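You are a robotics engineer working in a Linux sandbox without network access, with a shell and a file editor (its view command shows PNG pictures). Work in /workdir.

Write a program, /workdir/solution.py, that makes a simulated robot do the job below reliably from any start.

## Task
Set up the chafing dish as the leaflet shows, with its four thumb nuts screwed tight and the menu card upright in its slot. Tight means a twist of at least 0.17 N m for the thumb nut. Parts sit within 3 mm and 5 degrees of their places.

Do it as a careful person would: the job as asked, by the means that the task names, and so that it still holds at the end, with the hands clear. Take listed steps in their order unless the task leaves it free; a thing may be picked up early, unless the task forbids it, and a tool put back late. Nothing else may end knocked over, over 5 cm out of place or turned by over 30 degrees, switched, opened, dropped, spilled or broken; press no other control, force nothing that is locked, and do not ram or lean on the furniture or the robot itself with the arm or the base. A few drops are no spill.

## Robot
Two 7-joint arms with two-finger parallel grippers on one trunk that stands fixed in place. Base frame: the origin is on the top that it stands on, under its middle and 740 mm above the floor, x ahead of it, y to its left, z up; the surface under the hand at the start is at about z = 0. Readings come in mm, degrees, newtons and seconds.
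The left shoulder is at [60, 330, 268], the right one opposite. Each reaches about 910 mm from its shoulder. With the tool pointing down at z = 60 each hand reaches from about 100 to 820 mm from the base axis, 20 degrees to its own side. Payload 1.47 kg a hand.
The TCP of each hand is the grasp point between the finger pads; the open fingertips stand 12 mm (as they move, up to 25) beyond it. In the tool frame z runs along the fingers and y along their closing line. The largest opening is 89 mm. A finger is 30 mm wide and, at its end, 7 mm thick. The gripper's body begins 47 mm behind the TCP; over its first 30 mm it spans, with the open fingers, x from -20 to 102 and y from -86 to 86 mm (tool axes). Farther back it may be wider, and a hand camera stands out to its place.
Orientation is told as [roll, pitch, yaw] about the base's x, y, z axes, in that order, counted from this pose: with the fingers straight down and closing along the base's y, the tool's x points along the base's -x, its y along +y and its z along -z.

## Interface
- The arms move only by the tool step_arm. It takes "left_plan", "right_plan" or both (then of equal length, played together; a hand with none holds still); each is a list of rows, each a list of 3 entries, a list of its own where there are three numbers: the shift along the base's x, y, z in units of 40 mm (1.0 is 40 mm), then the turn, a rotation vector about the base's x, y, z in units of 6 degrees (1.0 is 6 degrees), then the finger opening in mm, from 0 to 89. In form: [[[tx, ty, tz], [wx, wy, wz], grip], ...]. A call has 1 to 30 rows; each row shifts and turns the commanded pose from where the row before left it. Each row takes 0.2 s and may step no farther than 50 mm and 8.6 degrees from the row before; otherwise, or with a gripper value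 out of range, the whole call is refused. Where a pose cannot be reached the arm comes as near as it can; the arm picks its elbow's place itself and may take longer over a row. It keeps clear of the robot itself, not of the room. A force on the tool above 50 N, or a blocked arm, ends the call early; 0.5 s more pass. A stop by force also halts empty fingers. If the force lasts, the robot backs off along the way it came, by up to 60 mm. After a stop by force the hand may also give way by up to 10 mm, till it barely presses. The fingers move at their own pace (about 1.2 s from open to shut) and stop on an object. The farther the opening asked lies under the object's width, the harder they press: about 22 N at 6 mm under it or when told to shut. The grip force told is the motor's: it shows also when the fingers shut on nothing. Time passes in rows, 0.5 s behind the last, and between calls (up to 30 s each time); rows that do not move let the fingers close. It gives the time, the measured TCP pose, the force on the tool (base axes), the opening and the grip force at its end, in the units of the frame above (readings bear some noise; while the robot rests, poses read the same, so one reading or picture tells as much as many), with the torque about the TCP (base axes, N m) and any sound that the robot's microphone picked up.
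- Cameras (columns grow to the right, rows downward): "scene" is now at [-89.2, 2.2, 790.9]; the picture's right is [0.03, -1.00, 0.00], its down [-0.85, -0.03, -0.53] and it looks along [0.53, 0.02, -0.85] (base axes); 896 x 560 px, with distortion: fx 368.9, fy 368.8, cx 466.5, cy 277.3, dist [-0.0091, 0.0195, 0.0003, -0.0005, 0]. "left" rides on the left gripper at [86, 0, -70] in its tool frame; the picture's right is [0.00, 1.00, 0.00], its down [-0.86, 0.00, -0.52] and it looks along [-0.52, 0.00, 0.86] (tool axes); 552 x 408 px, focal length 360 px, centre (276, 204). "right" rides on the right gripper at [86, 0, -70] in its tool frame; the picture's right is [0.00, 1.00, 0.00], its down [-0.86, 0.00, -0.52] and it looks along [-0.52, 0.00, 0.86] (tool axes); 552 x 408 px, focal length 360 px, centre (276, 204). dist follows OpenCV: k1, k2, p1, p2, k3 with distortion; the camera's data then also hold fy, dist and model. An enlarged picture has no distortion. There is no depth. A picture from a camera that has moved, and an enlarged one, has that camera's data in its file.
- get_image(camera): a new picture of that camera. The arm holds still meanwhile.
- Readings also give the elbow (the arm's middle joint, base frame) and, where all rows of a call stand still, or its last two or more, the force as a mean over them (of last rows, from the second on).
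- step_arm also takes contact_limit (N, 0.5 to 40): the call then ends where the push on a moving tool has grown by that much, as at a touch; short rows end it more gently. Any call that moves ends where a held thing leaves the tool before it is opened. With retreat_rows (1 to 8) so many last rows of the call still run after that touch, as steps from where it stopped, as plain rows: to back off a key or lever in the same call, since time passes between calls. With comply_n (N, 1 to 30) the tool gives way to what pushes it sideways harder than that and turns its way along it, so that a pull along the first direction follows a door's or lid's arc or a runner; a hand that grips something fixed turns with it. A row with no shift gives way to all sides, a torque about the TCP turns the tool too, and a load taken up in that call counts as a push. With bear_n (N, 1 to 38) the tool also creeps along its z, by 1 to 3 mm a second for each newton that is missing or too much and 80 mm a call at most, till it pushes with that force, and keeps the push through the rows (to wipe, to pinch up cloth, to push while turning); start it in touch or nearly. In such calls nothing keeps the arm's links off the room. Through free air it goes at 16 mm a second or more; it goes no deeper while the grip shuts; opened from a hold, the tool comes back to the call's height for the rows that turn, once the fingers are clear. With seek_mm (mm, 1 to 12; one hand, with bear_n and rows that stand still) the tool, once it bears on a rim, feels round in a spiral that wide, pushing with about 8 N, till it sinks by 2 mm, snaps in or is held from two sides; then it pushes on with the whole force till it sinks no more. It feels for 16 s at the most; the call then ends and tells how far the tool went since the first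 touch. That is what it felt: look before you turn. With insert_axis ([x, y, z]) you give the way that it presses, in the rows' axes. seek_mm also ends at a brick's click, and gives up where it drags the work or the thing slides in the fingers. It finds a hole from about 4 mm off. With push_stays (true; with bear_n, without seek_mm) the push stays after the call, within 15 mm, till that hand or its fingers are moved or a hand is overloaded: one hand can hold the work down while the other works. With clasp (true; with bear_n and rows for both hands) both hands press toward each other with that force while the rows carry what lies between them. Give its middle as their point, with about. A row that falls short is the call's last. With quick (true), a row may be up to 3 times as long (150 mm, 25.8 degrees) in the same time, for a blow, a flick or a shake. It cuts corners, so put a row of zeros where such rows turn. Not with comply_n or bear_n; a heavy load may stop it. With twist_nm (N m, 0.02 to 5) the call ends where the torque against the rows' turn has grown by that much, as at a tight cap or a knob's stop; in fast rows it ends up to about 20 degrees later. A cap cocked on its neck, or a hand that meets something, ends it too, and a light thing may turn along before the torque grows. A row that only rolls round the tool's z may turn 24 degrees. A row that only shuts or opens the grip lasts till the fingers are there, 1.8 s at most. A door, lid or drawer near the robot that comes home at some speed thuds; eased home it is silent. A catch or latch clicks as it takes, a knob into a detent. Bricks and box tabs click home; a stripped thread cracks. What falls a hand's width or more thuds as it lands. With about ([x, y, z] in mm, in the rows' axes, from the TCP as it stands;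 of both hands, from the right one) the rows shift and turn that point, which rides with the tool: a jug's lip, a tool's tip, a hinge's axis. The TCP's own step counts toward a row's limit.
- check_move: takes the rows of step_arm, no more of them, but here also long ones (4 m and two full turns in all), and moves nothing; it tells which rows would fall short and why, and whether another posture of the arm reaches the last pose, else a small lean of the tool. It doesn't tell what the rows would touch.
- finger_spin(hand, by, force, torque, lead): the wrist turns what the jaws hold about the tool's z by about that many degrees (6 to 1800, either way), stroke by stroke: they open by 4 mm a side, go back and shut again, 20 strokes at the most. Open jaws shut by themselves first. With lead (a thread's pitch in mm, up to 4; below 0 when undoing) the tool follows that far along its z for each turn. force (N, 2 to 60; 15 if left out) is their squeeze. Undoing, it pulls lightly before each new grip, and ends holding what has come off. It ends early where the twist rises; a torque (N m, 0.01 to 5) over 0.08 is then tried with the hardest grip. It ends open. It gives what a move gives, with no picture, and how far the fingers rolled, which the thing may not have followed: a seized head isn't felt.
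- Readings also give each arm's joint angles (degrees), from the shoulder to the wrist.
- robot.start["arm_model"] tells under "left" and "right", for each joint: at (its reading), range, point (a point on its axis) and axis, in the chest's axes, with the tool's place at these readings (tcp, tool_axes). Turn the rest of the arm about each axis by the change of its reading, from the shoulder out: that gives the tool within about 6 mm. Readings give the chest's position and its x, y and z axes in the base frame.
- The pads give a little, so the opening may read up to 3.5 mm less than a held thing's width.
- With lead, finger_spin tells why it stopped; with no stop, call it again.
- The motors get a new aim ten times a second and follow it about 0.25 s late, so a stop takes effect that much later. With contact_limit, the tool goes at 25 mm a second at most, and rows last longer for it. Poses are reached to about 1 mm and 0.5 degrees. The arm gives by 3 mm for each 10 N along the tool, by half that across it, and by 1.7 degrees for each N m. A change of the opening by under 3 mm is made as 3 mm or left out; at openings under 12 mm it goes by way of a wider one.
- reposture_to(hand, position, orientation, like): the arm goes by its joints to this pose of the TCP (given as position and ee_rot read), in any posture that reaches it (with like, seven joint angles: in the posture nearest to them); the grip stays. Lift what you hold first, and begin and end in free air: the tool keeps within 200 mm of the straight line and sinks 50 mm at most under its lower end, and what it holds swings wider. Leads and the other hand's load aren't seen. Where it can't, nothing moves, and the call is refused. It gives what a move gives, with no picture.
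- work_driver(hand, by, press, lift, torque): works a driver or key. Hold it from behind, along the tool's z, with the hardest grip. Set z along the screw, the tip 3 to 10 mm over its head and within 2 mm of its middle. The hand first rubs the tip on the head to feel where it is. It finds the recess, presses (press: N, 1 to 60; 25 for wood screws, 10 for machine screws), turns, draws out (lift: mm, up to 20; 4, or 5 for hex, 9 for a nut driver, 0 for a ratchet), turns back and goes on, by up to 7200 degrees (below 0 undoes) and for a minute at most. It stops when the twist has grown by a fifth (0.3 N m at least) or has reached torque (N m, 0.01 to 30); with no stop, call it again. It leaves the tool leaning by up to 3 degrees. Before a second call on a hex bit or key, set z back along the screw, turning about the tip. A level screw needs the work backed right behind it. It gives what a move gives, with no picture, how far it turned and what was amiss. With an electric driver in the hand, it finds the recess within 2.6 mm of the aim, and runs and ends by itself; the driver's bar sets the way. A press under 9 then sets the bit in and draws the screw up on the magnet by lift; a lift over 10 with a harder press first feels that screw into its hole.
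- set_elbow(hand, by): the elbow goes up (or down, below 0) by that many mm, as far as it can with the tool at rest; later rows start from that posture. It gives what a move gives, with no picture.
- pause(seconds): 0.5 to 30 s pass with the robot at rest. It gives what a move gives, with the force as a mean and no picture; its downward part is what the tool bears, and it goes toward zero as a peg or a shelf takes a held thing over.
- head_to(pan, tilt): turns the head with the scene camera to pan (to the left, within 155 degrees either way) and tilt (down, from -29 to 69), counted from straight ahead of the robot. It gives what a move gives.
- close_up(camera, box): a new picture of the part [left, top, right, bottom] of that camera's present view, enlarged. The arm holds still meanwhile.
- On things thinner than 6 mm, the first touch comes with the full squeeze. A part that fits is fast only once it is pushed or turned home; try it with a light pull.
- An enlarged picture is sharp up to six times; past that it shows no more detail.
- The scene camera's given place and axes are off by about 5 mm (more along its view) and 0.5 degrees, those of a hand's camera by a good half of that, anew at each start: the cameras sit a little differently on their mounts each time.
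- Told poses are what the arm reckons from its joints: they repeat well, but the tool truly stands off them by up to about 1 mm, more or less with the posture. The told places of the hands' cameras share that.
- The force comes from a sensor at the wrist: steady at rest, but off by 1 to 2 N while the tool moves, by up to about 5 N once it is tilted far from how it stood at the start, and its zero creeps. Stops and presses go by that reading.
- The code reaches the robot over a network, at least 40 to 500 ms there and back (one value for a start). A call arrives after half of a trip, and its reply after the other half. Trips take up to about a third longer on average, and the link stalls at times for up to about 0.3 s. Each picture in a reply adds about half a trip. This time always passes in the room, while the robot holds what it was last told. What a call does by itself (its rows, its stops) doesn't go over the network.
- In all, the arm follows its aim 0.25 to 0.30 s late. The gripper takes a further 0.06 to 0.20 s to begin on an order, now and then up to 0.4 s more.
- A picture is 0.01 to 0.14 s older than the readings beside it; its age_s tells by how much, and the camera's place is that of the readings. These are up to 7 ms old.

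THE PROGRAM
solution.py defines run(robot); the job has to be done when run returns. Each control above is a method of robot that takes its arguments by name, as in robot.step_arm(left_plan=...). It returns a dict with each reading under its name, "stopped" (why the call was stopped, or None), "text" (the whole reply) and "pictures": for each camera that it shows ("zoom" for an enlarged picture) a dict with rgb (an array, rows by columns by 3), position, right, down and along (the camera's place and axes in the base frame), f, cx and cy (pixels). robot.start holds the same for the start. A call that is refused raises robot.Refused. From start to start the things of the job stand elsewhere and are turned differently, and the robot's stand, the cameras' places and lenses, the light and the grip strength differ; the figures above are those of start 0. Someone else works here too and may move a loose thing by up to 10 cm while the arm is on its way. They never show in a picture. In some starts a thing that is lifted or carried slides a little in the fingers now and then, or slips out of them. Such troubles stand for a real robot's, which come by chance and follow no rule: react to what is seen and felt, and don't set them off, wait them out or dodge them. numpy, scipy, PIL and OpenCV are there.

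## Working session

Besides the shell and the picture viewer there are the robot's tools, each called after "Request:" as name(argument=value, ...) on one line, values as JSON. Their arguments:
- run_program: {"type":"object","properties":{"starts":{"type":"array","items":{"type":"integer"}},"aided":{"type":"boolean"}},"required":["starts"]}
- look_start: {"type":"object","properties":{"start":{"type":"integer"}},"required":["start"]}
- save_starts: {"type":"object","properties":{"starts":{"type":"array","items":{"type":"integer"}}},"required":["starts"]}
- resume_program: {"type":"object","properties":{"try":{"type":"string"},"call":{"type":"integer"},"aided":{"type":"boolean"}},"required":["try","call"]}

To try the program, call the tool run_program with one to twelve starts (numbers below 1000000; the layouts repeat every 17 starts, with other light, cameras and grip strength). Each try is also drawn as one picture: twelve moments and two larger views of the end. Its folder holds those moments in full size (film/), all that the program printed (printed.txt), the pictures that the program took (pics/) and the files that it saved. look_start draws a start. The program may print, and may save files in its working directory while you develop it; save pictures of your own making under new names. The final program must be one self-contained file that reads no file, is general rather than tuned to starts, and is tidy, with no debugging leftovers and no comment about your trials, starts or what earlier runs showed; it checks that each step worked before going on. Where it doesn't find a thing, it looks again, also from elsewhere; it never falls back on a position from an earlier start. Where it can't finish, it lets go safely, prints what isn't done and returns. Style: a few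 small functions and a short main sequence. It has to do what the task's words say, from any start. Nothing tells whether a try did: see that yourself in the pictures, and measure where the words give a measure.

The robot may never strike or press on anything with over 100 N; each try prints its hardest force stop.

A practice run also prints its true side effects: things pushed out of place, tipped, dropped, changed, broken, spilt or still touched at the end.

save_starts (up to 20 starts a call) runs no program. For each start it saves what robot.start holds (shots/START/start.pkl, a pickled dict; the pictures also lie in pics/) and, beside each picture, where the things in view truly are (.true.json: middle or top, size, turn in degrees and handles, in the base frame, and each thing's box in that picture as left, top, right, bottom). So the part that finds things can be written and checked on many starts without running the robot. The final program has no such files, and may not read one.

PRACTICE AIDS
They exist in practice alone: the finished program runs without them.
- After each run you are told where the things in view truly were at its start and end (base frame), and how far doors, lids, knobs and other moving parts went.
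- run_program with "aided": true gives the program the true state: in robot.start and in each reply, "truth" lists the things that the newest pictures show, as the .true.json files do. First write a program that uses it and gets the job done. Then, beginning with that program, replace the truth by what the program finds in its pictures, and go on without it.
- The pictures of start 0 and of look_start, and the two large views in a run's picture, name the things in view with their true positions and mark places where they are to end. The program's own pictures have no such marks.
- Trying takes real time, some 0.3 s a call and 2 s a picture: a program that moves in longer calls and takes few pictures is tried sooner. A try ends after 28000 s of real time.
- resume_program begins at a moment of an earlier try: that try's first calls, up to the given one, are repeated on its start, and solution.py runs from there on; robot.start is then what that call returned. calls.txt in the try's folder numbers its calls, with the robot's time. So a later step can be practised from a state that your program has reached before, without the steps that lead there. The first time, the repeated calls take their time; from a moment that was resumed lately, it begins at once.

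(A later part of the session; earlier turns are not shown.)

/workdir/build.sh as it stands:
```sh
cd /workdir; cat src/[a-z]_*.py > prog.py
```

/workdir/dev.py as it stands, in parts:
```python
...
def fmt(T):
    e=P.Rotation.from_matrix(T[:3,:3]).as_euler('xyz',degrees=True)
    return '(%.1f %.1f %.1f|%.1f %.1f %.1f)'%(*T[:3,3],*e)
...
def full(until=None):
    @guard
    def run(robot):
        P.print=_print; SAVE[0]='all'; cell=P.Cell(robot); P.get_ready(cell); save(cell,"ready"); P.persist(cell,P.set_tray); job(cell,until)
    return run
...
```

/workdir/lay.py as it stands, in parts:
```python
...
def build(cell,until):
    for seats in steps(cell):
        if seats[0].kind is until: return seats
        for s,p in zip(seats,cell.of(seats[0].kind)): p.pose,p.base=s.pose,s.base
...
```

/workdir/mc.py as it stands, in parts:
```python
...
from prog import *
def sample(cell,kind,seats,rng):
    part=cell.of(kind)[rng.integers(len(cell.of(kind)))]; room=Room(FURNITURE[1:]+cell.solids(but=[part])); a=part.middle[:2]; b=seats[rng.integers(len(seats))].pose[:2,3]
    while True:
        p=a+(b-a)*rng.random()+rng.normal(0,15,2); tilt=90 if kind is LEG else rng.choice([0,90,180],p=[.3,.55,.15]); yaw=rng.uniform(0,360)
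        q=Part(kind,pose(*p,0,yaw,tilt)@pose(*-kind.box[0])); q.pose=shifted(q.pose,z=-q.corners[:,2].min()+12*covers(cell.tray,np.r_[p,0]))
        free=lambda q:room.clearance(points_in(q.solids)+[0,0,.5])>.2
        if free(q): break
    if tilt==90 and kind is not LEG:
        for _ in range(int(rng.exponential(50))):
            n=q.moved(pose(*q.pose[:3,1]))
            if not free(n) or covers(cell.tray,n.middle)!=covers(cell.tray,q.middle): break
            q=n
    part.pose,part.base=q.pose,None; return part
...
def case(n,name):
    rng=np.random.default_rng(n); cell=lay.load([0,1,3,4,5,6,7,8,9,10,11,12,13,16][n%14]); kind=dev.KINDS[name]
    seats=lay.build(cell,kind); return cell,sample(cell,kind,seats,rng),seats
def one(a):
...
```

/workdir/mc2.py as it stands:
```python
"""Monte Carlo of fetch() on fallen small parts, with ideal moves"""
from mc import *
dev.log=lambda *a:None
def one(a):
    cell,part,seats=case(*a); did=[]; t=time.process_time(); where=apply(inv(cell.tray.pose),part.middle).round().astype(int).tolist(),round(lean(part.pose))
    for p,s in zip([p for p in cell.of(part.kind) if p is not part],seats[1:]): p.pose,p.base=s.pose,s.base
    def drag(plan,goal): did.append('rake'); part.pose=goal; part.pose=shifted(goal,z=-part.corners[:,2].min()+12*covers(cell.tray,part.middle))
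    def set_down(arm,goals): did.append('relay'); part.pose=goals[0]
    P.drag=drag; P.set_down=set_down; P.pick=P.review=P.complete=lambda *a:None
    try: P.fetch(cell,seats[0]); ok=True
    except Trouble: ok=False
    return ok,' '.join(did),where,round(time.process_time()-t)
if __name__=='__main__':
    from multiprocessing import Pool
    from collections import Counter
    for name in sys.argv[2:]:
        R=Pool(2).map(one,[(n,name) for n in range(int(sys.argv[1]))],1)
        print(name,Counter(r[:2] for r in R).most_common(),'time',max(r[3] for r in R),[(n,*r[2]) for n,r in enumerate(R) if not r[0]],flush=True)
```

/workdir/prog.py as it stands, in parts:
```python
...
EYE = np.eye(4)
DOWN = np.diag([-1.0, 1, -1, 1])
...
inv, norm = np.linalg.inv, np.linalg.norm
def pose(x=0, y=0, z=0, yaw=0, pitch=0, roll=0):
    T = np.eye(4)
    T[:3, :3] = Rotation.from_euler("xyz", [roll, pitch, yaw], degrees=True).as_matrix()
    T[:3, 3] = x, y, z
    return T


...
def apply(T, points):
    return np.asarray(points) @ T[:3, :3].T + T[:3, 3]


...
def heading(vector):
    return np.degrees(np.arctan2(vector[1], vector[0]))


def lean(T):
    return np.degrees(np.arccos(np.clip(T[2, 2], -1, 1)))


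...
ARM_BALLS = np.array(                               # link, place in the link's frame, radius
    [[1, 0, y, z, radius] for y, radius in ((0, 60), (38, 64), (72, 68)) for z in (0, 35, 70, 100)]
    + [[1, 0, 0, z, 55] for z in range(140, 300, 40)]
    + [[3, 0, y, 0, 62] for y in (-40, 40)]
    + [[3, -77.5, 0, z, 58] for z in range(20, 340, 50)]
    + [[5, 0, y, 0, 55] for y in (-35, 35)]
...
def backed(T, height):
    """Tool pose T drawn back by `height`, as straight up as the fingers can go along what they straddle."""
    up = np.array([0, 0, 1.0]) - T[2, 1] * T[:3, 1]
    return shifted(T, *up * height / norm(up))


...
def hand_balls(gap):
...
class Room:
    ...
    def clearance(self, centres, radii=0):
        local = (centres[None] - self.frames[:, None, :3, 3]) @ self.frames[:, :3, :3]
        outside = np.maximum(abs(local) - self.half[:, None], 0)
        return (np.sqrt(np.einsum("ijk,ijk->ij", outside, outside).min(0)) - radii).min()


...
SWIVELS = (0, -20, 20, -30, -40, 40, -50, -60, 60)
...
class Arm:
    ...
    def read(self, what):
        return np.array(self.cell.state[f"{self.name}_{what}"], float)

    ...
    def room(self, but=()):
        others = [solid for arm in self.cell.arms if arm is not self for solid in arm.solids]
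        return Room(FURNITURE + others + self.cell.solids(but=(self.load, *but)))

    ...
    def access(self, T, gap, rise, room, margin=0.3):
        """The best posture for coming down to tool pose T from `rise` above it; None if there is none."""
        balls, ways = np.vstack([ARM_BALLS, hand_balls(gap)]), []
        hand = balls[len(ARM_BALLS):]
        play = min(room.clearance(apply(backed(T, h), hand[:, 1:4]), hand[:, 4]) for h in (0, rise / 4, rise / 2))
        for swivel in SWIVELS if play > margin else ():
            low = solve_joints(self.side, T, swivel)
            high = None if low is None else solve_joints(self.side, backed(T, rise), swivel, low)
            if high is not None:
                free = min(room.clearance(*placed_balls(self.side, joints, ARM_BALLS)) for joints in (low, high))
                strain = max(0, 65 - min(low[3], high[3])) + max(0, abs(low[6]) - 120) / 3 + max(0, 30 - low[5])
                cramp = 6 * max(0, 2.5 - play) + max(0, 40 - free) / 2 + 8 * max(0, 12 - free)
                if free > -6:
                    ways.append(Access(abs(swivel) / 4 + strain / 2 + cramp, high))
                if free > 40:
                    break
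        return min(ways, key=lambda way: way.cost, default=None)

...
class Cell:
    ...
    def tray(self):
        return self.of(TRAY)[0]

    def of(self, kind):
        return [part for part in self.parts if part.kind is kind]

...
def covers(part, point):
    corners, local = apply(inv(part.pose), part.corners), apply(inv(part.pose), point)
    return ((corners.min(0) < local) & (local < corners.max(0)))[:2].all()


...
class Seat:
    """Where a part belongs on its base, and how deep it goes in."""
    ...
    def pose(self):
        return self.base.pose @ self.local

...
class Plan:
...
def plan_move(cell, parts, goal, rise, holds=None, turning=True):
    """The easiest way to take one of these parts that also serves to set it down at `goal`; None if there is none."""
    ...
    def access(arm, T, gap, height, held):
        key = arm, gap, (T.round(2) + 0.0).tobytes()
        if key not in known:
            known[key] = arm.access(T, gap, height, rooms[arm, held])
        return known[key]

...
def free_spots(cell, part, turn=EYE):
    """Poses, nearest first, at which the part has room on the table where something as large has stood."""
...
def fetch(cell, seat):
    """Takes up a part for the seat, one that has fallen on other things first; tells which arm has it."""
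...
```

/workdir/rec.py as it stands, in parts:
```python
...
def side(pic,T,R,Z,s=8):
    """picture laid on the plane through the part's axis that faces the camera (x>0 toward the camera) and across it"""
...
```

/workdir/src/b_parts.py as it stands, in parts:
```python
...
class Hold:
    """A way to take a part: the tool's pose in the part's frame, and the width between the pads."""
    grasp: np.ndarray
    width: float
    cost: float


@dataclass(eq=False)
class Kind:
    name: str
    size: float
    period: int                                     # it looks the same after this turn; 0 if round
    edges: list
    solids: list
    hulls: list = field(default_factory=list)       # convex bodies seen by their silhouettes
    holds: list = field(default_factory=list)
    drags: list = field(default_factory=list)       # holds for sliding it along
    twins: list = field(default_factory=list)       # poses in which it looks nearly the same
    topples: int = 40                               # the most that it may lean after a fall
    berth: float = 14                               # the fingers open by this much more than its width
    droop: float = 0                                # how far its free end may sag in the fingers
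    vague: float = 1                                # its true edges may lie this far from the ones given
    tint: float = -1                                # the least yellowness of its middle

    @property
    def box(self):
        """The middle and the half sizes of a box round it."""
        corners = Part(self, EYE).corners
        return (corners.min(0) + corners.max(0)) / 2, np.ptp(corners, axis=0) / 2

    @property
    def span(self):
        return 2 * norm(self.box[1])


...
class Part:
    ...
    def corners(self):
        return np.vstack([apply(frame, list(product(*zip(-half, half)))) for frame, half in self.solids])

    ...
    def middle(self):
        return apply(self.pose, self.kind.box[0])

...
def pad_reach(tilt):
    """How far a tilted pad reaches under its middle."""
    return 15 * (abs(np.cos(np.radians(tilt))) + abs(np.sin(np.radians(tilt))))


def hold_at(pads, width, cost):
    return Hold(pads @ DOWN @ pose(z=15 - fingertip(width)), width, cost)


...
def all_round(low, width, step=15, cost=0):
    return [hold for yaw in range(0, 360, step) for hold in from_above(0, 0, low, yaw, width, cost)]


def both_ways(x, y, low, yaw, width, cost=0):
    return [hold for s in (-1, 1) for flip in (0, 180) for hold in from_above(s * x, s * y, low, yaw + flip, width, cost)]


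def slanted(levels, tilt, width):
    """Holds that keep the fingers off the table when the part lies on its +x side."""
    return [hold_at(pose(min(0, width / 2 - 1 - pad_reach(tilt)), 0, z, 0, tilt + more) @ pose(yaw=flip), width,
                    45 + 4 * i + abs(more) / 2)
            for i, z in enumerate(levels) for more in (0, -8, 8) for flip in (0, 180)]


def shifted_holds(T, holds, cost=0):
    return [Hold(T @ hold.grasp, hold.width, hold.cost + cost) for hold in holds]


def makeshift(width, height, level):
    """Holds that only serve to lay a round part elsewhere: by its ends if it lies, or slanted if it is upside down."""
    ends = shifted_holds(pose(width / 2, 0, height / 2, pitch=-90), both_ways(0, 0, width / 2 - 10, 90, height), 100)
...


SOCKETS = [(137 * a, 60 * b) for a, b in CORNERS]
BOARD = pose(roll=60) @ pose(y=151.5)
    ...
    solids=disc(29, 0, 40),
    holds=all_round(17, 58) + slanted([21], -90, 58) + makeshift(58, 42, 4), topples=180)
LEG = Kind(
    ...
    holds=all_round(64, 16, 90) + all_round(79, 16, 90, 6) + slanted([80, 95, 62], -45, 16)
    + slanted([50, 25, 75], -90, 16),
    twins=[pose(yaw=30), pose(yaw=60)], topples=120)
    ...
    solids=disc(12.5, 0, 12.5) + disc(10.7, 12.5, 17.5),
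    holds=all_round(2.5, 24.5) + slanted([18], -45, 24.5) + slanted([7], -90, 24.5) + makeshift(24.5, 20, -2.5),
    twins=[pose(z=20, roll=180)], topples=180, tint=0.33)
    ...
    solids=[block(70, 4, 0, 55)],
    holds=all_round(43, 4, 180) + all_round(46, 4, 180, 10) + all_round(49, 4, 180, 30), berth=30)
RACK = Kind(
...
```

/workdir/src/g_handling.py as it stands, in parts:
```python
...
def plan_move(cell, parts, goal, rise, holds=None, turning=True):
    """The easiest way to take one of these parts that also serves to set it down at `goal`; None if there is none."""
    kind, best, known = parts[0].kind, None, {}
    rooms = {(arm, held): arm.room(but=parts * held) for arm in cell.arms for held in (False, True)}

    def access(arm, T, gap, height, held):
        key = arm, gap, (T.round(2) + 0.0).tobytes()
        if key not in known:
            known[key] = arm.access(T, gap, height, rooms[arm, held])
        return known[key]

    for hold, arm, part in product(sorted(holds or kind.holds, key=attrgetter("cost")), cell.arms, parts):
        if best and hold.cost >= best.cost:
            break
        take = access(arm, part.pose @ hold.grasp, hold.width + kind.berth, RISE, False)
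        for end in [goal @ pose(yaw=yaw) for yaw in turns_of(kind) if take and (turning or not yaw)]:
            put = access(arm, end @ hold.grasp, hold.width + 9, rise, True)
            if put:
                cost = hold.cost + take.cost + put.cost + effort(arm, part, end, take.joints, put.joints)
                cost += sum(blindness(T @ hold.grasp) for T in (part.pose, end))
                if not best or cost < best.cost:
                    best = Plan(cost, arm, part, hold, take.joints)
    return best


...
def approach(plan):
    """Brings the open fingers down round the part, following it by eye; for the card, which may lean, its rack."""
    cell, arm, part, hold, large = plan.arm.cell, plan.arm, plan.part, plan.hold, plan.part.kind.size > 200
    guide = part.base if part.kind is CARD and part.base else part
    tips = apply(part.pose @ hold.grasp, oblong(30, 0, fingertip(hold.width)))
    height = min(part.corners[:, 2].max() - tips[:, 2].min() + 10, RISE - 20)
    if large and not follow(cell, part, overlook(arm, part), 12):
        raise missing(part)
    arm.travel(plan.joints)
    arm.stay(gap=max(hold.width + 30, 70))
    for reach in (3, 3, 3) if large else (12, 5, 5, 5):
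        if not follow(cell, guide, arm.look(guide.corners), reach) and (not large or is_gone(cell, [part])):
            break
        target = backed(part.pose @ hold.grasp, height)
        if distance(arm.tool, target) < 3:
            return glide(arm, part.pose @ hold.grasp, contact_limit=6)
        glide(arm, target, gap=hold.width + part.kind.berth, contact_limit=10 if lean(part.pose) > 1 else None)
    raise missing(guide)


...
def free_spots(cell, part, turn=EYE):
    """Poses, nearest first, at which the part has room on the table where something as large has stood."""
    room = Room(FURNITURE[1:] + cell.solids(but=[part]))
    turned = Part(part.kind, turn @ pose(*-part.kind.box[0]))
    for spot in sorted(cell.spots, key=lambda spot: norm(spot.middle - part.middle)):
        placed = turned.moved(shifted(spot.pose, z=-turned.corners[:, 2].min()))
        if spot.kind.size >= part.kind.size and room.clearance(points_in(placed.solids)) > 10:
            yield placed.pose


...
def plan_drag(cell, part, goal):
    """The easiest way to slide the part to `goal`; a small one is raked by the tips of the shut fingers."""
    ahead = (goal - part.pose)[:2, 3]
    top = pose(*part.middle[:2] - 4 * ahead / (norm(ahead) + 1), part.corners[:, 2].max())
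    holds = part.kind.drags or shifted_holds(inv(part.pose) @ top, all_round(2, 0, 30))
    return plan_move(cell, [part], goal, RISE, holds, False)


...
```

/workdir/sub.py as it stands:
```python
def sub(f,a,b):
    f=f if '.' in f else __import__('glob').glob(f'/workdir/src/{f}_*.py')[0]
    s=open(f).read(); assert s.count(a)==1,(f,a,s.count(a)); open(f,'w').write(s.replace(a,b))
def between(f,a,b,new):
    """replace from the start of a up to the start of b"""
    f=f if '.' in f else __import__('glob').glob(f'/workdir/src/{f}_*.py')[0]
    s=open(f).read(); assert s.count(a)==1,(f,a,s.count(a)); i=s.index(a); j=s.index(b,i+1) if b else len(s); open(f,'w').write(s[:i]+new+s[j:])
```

```bash
cd /workdir && cat > /tmp/e.py <<'EOF'
from sub import *
sub('e','''        hand = balls[len(ARM_BALLS):]
        play = min(room.clearance(apply(backed(T, h), hand[:, 1:4]), hand[:, 4]) for h in (0, rise / 4, rise / 2))
        for swivel in SWIVELS if play > margin else ():
''','''        for height in (0, rise / 4, rise / 2):
            play = min(play, room.clearance(apply(backed(T, height), hand[:, 1:4]), hand[:, 4]))
            if play <= margin:
                return None
        for swivel in SWIVELS:
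''')
sub('e','''        balls, ways = np.vstack([ARM_BALLS, hand_balls(gap)]), []
''','''        hand, play, ways = hand_balls(gap), np.inf, []
''')
sub('mc.py',"+12*covers(cell.tray,np.r_[p,0]))","+12*covers(cell.tray,np.r_[p,0])+2*(tilt==180)+.4*(tilt==90))")
sub('mc2.py',"+12*covers(cell.tray,part.middle))","+12*covers(cell.tray,part.middle)+2*(lean(goal)>170)+.4)")
sub('mc2.py',"from mc import *","import warnings; warnings.simplefilter('ignore')\nfrom mc import *")
sub('mc2.py',"did.append('rake');","did.append('rake'); V and print('rake',apply(inv(cell.tray.pose),goal[:3,3]).round(),dev.fmt(goal@plan.hold.grasp@DOWN));")
sub('mc2.py',"def one(a):","def one(a,V=0):")
EOF
PYTHONPATH=. python /tmp/e.py && sh build.sh; export OMP_NUM_THREADS=1 && cat > /tmp/t.py <<'EOF'
from mc2 import *
ims=[]
for n in (2,5,21,26):
    print(one((n,'thumb nut'),1),flush=True)
    cell,part,seats=case(n,'thumb nut'); im=np.full((560,640,3),255,'u1')
    for p in cell.parts:
        for f,h in p.solids:
            c=apply(inv(cell.tray.pose)@f,list(product(*zip(-h,h))))[:,:2]*[.7,-.7]+[260,280]; cv2.polylines(im,[cv2.convexHull(c.astype('i4'))],True,(0,0,255) if p is part else (0,0,0))
    c=apply(inv(cell.tray.pose)@part.pose,[[0,0,0],[0,0,60]])[:,:2]*[.7,-.7]+[260,280]; cv2.line(im,*c.astype(int).tolist(),(0,0,255))
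    ims.append(im)
cv2.imwrite('v/a.png',np.hstack([ims[0],ims[2]]))
EOF
PYTHONPATH=.:$PYTHONPATH timeout 500 python /tmp/t.py 2>&1 | sed 's/, / /g' | cut -c1-200
```

```text
rake [  74. -134.   24.] (562.2 14.3 65.0|0.0 -12.0 -120.0)
(False 'rake' ([116 -112 24] 90) 2)
rake [ 244. -167.   20.] (484.3 187.2 45.8|0.0 0.0 -120.0)
(False 'rake' ([224 -100 11] 180) 56)
rake [ 217. -121.   12.] (476.8 133.6 50.4|0.0 0.0 -60.0)
rake [ 237. -144.   12.] (478.8 163.2 50.4|0.0 0.0 -90.0)
(False 'rake rake' ([198 -57 12] 90) 63)
rake [ 265. -167.   12.] (725.2 333.6 50.4|0.0 0.0 -120.0)
(False 'rake' ([192 -166 12] 90) 27)
```

View /workdir/v/a.png

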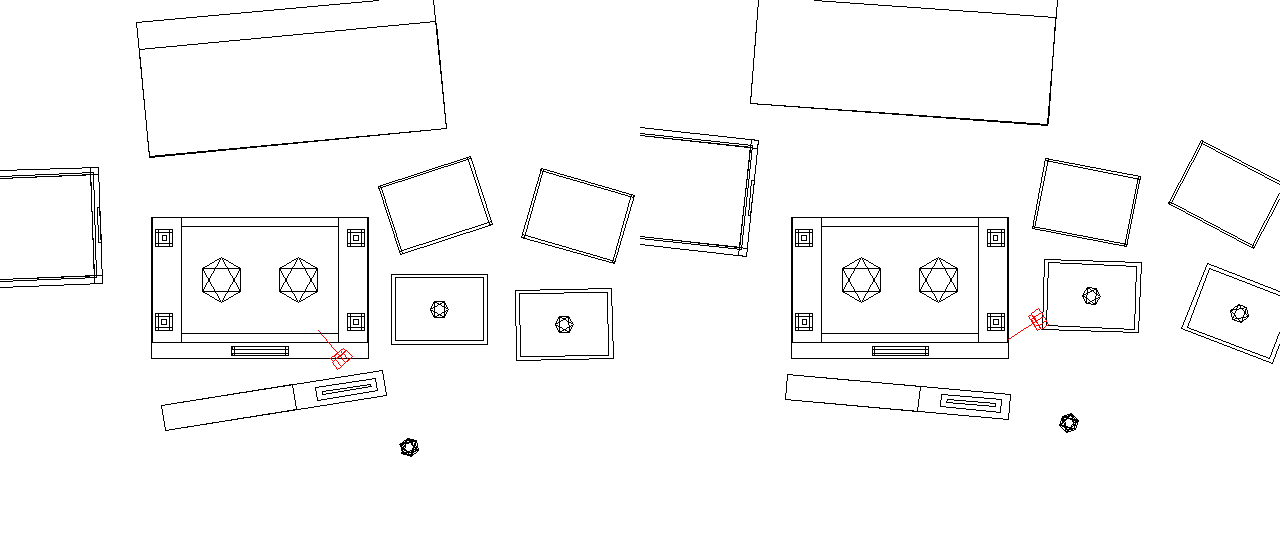

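```bash
cd /workdir && export OMP_NUM_THREADS=1 && cat > /tmp/t.py <<'EOF'
from mc2 import *
cell,part,seats=case(26,'thumb nut'); s=seats[0]
print(s.pose[:3,3],s.rise)
for p,s2 in zip([p for p in cell.of(part.kind) if p is not part],seats[1:]): p.pose,p.base=s2.pose,s2.base
for z in (0,6):
  for yaw in range(0,360,90):
    T=next(free_spots(cell,part,pose(yaw=yaw,pitch=90)))
    a=plan_move(cell,[part],T,60); b=plan_move(cell,[Part(NUT,T)],s.pose@pose(z=z),s.rise)
    print(z,yaw,T[:3,3].round(1),a and round(a.cost),b and round(b.cost))
EOF
PYTHONPATH=.:$PYTHONPATH timeout 500 python /tmp/t.py 2>&1 | sed 's/, / /g' | cut -c1-200
```

```text
[585.4 -48.4 124. ] 69
0 0 [756.9 301.3  11.9] 163 None
0 90 [764.7 310.9  11.9] 157 None
0 180 [755.1 318.7  11.9] 153 None
0 270 [747.3 309.1  11.9] 155 None
6 0 [756.9 301.3  11.9] 163 70
6 90 [764.7 310.9  11.9] 157 None
6 180 [755.1 318.7  11.9] 153 None
6 270 [747.3 309.1  11.9] 155 None
```

```bash
cd /workdir && export OMP_NUM_THREADS=1 && PYTHONPATH=. python - <<'EOF'
from sub import *
sub('mc2.py',"P.fetch(cell,seats[0])","P.fetch(cell,Seat(NUT,seats[0].base,seats[0].local@pose(z=6),3,2) if part.kind is NUT else seats[0])")
sub('mc2.py',"did=[];","did=[]; seats=seats[a[0]%len(seats):]+seats[:a[0]%len(seats)];")
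EOF
time timeout 560 python mc2.py 60 'thumb nut' leg 'fuel can' | sed 's/, / /g'
```

```text
thumb nut [((True '') 23) ((False '') 18) ((True 'relay') 8) ((True 'rake relay') 7) ((True 'rake') 3) ((False 'rake') 1)] time 12 [(2 [116 -112 24] 90) (3 [69 -122 12] 90) (4 [154 -17 24] 90) (8 [116 -84 24] 90) (13 [142 12 21] 0) (19 [-124 38 24] 90) (28 [148 34 21] 0) (29 [84 -87 21] 0) (33 [29 -34 24] 90) (34 [-129 -111 24] 90) (35 [-154 34 21] 0) (41 [167 -2 12] 90) (46 [255 -224 11] 180) (48 [-19 -88 24] 90) (49 [26 -85 24] 90) (50 [140 24 21] 0) (54 [3 -103 23] 180) (55 [165 10 12] 90) (58 [-67 66 24] 90)]
leg [((False '') 24) ((True '') 18) ((False 'rake') 9) ((True 'rake') 5) ((True 'rake rake') 2) ((True 'rake relay') 1) ((False 'rake rake') 1)] time 8 [(3 [-87 -78 20] 90) (4 [49 -91 20] 90) (5 [127 50 20] 90) (7 [133 -90 20] 90) (8 [-127 76 20] 90) (9 [115 19 20] 90) (10 [131 66 20] 90) (11 [-146 -74 20] 90) (13 [104 13 20] 90) (15 [101 -105 20] 90) (16 [78 -89 20] 90) (18 [-119 -23 20] 90) (19 [-127 -16 20] 90) (20 [-69 -72 20] 90) (21 [131 76 20] 90) (27 [-94 -142 8] 90) (29 [-101 -37 20] 90) (31 [9 -84 20] 90) (33 [-45 -103 20] 90) (34 [-134 -97 20] 90) (35 [-151 49 20] 90) (36 [-98 -146 8] 90) (37 [70 -97 20] 90) (38 [-119 -85 20] 90) (42 [125 56 20] 90) (43 [132 -42 20] 90) (46 [134 5 20] 90) (47 [65 -44 20] 90) (49 [-144 -15 20] 90) (52 [88 -110 20] 90) (53 [-120 -103 20] 90) (56 [91 -91 20] 90) (57 [131 -48 20] 90) (58 [-117 69 20] 90)]
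fuel can [((True '') 40) ((True 'relay') 19) ((True 'rake') 1)] time 9 []
real	3m9.653s
user	6m1.691s
sys	0m0.729s
```

```bash
cd /workdir && cat > /tmp/e.py <<'EOF'
from sub import *
sub('b','''    width: float
    cost: float

''','''    width: float
    cost: float
    berth: float = 14                               # the fingers come down open by this much more

''')
sub('b','''    berth: float = 14                               # the fingers open by this much more than its width
''','')
between('b','def shifted_holds','SOCKETS = [(137','''def varied(holds, move=EYE, cost=0, berth=14):
    return [Hold(move @ hold.grasp, hold.width, hold.cost + cost, berth) for hold in holds]


def lying(width, levels, length=None):
    """Holds for taking a part that lies on its +x side out of a tight place: across it, or by its ends."""
    low = max(1.5, width / 2 - 10)
    holds = both_ways(0, 0, low, 0, width)[:18] + (both_ways(0, 0, low, 90, length)[:18] if length else [])
    return [hold for z in levels for hold in varied(holds, pose(width / 2, 0, z, pitch=-90), 100 + abs(z - levels[0]), 7)]


def upside_down(level, width):
    """Holds for laying a round part that stands on its head on its side."""
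    return [hold for yaw in range(0, 360, 30) for hold in varied(slanted([level], -135, width), pose(yaw=yaw))]


''')
sub('b','slanted([21], -90, 58) + makeshift(58, 42, 4)','slanted([21], -90, 58) + lying(58, [21], 42) + upside_down(4, 58)')
sub('b','slanted([7], -90, 24.5) + makeshift(24.5, 20, -2.5)','slanted([7], -90, 24.5) + lying(24.5, [10], 20)\n    + upside_down(-2.5, 24.5)')
sub('b','+ slanted([50, 25, 75], -90, 16),','+ slanted([50, 25, 75], -90, 16) + lying(16, [50, 30, 70, 10, 90]),')
sub('b','holds=all_round(43, 4, 180) + all_round(46, 4, 180, 10) + all_round(49, 4, 180, 30), berth=30)','holds=varied(all_round(43, 4, 180) + all_round(46, 4, 180, 10) + all_round(49, 4, 180, 30), berth=30))')
s=open('src/g_handling.py').read().replace('part.kind.berth','hold.berth').replace('kind.berth','hold.berth').replace('shifted_holds(inv(part.pose) @ top, all_round(2, 0, 30))','varied(all_round(2, 0, 30), inv(part.pose) @ top, berth=0)').replace('spot.kind.size >= part.kind.size','spot.kind.size > 0.9 * part.kind.size')
open('src/g_handling.py','w').write(s)
sub('mc2.py',"""    for p,s in zip([p for p in cell.of(part.kind) if p is not part],seats[1:]): p.pose,p.base=s.pose,s.base
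""","")
sub('mc2.py'," seats=seats[a[0]%len(seats):]+seats[:a[0]%len(seats)];","")
sub('mc.py',"seats=lay.build(cell,kind); return cell,sample(cell,kind,seats,rng),seats","""seats=sorted(lay.build(cell,kind),key=lambda s:-norm(s.pose[:2,3])); k=rng.integers(len(seats)); parts=list(rng.permutation(cell.of(kind)))
    for p,s in zip(parts[1:],seats[:k]): p.pose,p.base=s.pose,s.base
    for p in parts[1+k:]: cell.parts.remove(p); cell.parts.append(Part(Kind('x',1,0,[],kind.solids),p.pose))
    return cell,sample(cell,parts[0],seats[k:k+1],rng),seats[k:]""")
sub('mc.py',"def sample(cell,kind,seats,rng):\n    part=cell.of(kind)[rng.integers(len(cell.of(kind)))];","def sample(cell,part,seats,rng):\n    kind=part.kind;")
EOF
PYTHONPATH=. python /tmp/e.py && sh build.sh; export OMP_NUM_THREADS=1; time timeout 560 python mc2.py 80 'thumb nut' leg | sed 's/, / /g'
```

```text
thumb nut [((True '') 29) ((False '') 26) ((True 'relay') 13) ((True 'rake relay') 5) ((True 'rake') 4) ((False 'rake') 3)] time 12 [(1 [-72 -92 21] 0) (4 [155 -22 24] 90) (6 [70 -44 24] 90) (13 [134 11 21] 0) (15 [-69 61 24] 90) (20 [131 24 21] 0) (21 [78 -91 24] 90) (23 [-28 -87 24] 90) (24 [54 -58 24] 90) (28 [195 -2 12] 90) (29 [22 68 24] 90) (33 [187 -6 12] 90) (34 [-98 -85 23] 180) (35 [-154 -83 21] 0) (36 [60 -69 24] 90) (37 [-106 -52 21] 0) (38 [-100 -88 24] 90) (39 [150 -19 21] 0) (42 [-49 -46 24] 90) (47 [-56 -56 23] 180) (49 [-46 -78 21] 0) (50 [130 24 21] 0) (53 [127 -26 21] 0) (54 [3 -103 23] 180) (55 [183 12 12] 90) (59 [135 -3 21] 0) (63 [77 -129 11] 180) (68 [-70 -92 23] 180) (77 [-13 -123 12] 90)]
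leg [((True '') 47) ((True 'relay') 27) ((True 'rake relay') 2) ((True 'rake') 2) ((False 'rake') 1) ((False '') 1)] time 12 [(12 [-3 -144 8] 90) (58 [48 -128 8] 90)]
real	2m42.960s
user	5m7.835s
sys	0m0.944s
```

```bash
cd /workdir && export OMP_NUM_THREADS=1 && cat > /tmp/t.py <<'EOF'
from mc2 import *
for n in (1,4,6,21,23,24,28,33,34,35,36,38,39,49,54,55,63,68,77):
    cell,part,seats=case(n,'thumb nut'); rooms=[(arm,arm.room(but=[part])) for arm in cell.arms]
    up=pose(*part.middle[:2],part.corners[:,2].min(),heading(part.pose[:3,2]) if 60<lean(part.pose)<120 else 0); top=np.ptp(part.corners[:,2])
    def ok(hs): return [k for k,h in hs if any(arm.access(up@h.grasp,h.width+7*bool(h.width),100,room) for arm,room in rooms)]
    def ok2(hs): return [k for k,h in hs if any(arm.access(up@h.grasp,h.width+7*bool(h.width),0,room) and arm.access(up@h.grasp@pose(z=-50),h.width+7*bool(h.width),60,room) for arm,room in rooms)]
    rake=[(t,hold_at(pose(0,0,top+2+pad_reach(t),y,t),0,0)) for t in range(-72,73,12) for y in range(0,360,15)]
    roll=[(t,hold_at(pose(0,0,top+4,y,0,t)@pose(z=15),0,0)) for t in (-60,-45,-30,30,45,60) for y in range(0,360,15)]
    grip=[(t,hold_at(pose(0,0,2.5+pad_reach(t),y,t),24.5 if y%180==0 else 20,0)) for t in range(-72,73,12) for y in range(0,360,90 if 60<lean(part.pose)<120 else 15)]
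    print(n,apply(inv(cell.tray.pose),part.middle).round(),round(lean(part.pose)),'rake',set(ok(rake)),'| axial: rake',set(ok2(rake)),'roll',set(ok2(roll)),'grip',set(ok2(grip)),flush=True)
EOF
PYTHONPATH=.:$PYTHONPATH timeout 500 python /tmp/t.py 2>&1 | sed 's/, / /g;s/set()/-/g' | cut -c1-200
```

```text
1 [-72. -92.  21.] 0 rake - | axial: rake - roll - grip -
4 [155. -22.  24.] 90 rake - | axial: rake {-60 36 -24 72 60 -48 48 24 -36} roll {-45 -60 45 60} grip -
6 [ 70. -44.  24.] 90 rake {36 -24 -48 48 24 -36} | axial: rake {36 -24 48 24 -36} roll - grip -
21 [ 78. -91.  24.] 90 rake - | axial: rake {-60 36 -24 60 -48 48 24 -36} roll {-45 -60 45 60} grip {48 36}
23 [-28. -87.  24.] 90 rake - | axial: rake {-48 48 72 60} roll {-45 -60 45 60} grip -
24 [ 54. -58.  24.] 90 rake {36 -24 12 48 -12 24 -36} | axial: rake {36 -24 12 48 -12 24} roll {-30 45 30} grip -
28 [195.  -2.  12.] 90 rake - | axial: rake - roll {-30 -60 45 -45 60} grip -
33 [187.  -6.  12.] 90 rake {0 36 -24 72 60 -48 48 -12 24 -36} | axial: rake {0 36 -24 72 60 -48 48 -12 24 -36} roll {-30 -60 45 -45 60 30} grip -
34 [-98. -85.  23.] 180 rake - | axial: rake {-48 48 72 60} roll {-60 60} grip {-48 48 72 60}
35 [-154.  -83.   21.] 0 rake - | axial: rake {72} roll - grip -
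36 [ 60. -69.  24.] 90 rake - | axial: rake {36 -24 72 48 24 60} roll {-60 45 60} grip -
38 [-100.  -88.   24.] 90 rake - | axial: rake {-48 48 72 60} roll {-60 60} grip -
39 [150. -19.  21.] 0 rake - | axial: rake {36 60 -48 48 -36} roll {-45 -60 45 60} grip {-48 48 -36 36}
49 [-46. -78.  21.] 0 rake - | axial: rake {48 72 36 60} roll {60} grip {36 72 48 24 60}
54 [   3. -103.   23.] 180 rake {-12 12} | axial: rake {-12 12} roll {-45 -60} grip -
55 [183.  12.  12.] 90 rake - | axial: rake - roll - grip -
63 [  77. -129.   11.] 180 rake {0 36 -24 -48 48 -12 24 -36} | axial: rake {0 36 -24 -48 48 -12 24 -36} roll {-60 45 -45 60 30} grip {-24 0}
68 [-70. -92.  23.] 180 rake - | axial: rake {60} roll {-60 60} grip {48}
77 [ -13. -123.   12.] 90 rake {0 36 -24 72 12 60 -48 48 -12 24 -36} | axial: rake {0 36 -24 12 60 -48 48 -12 24 -36} roll {-30 -45 45 30} grip -
```

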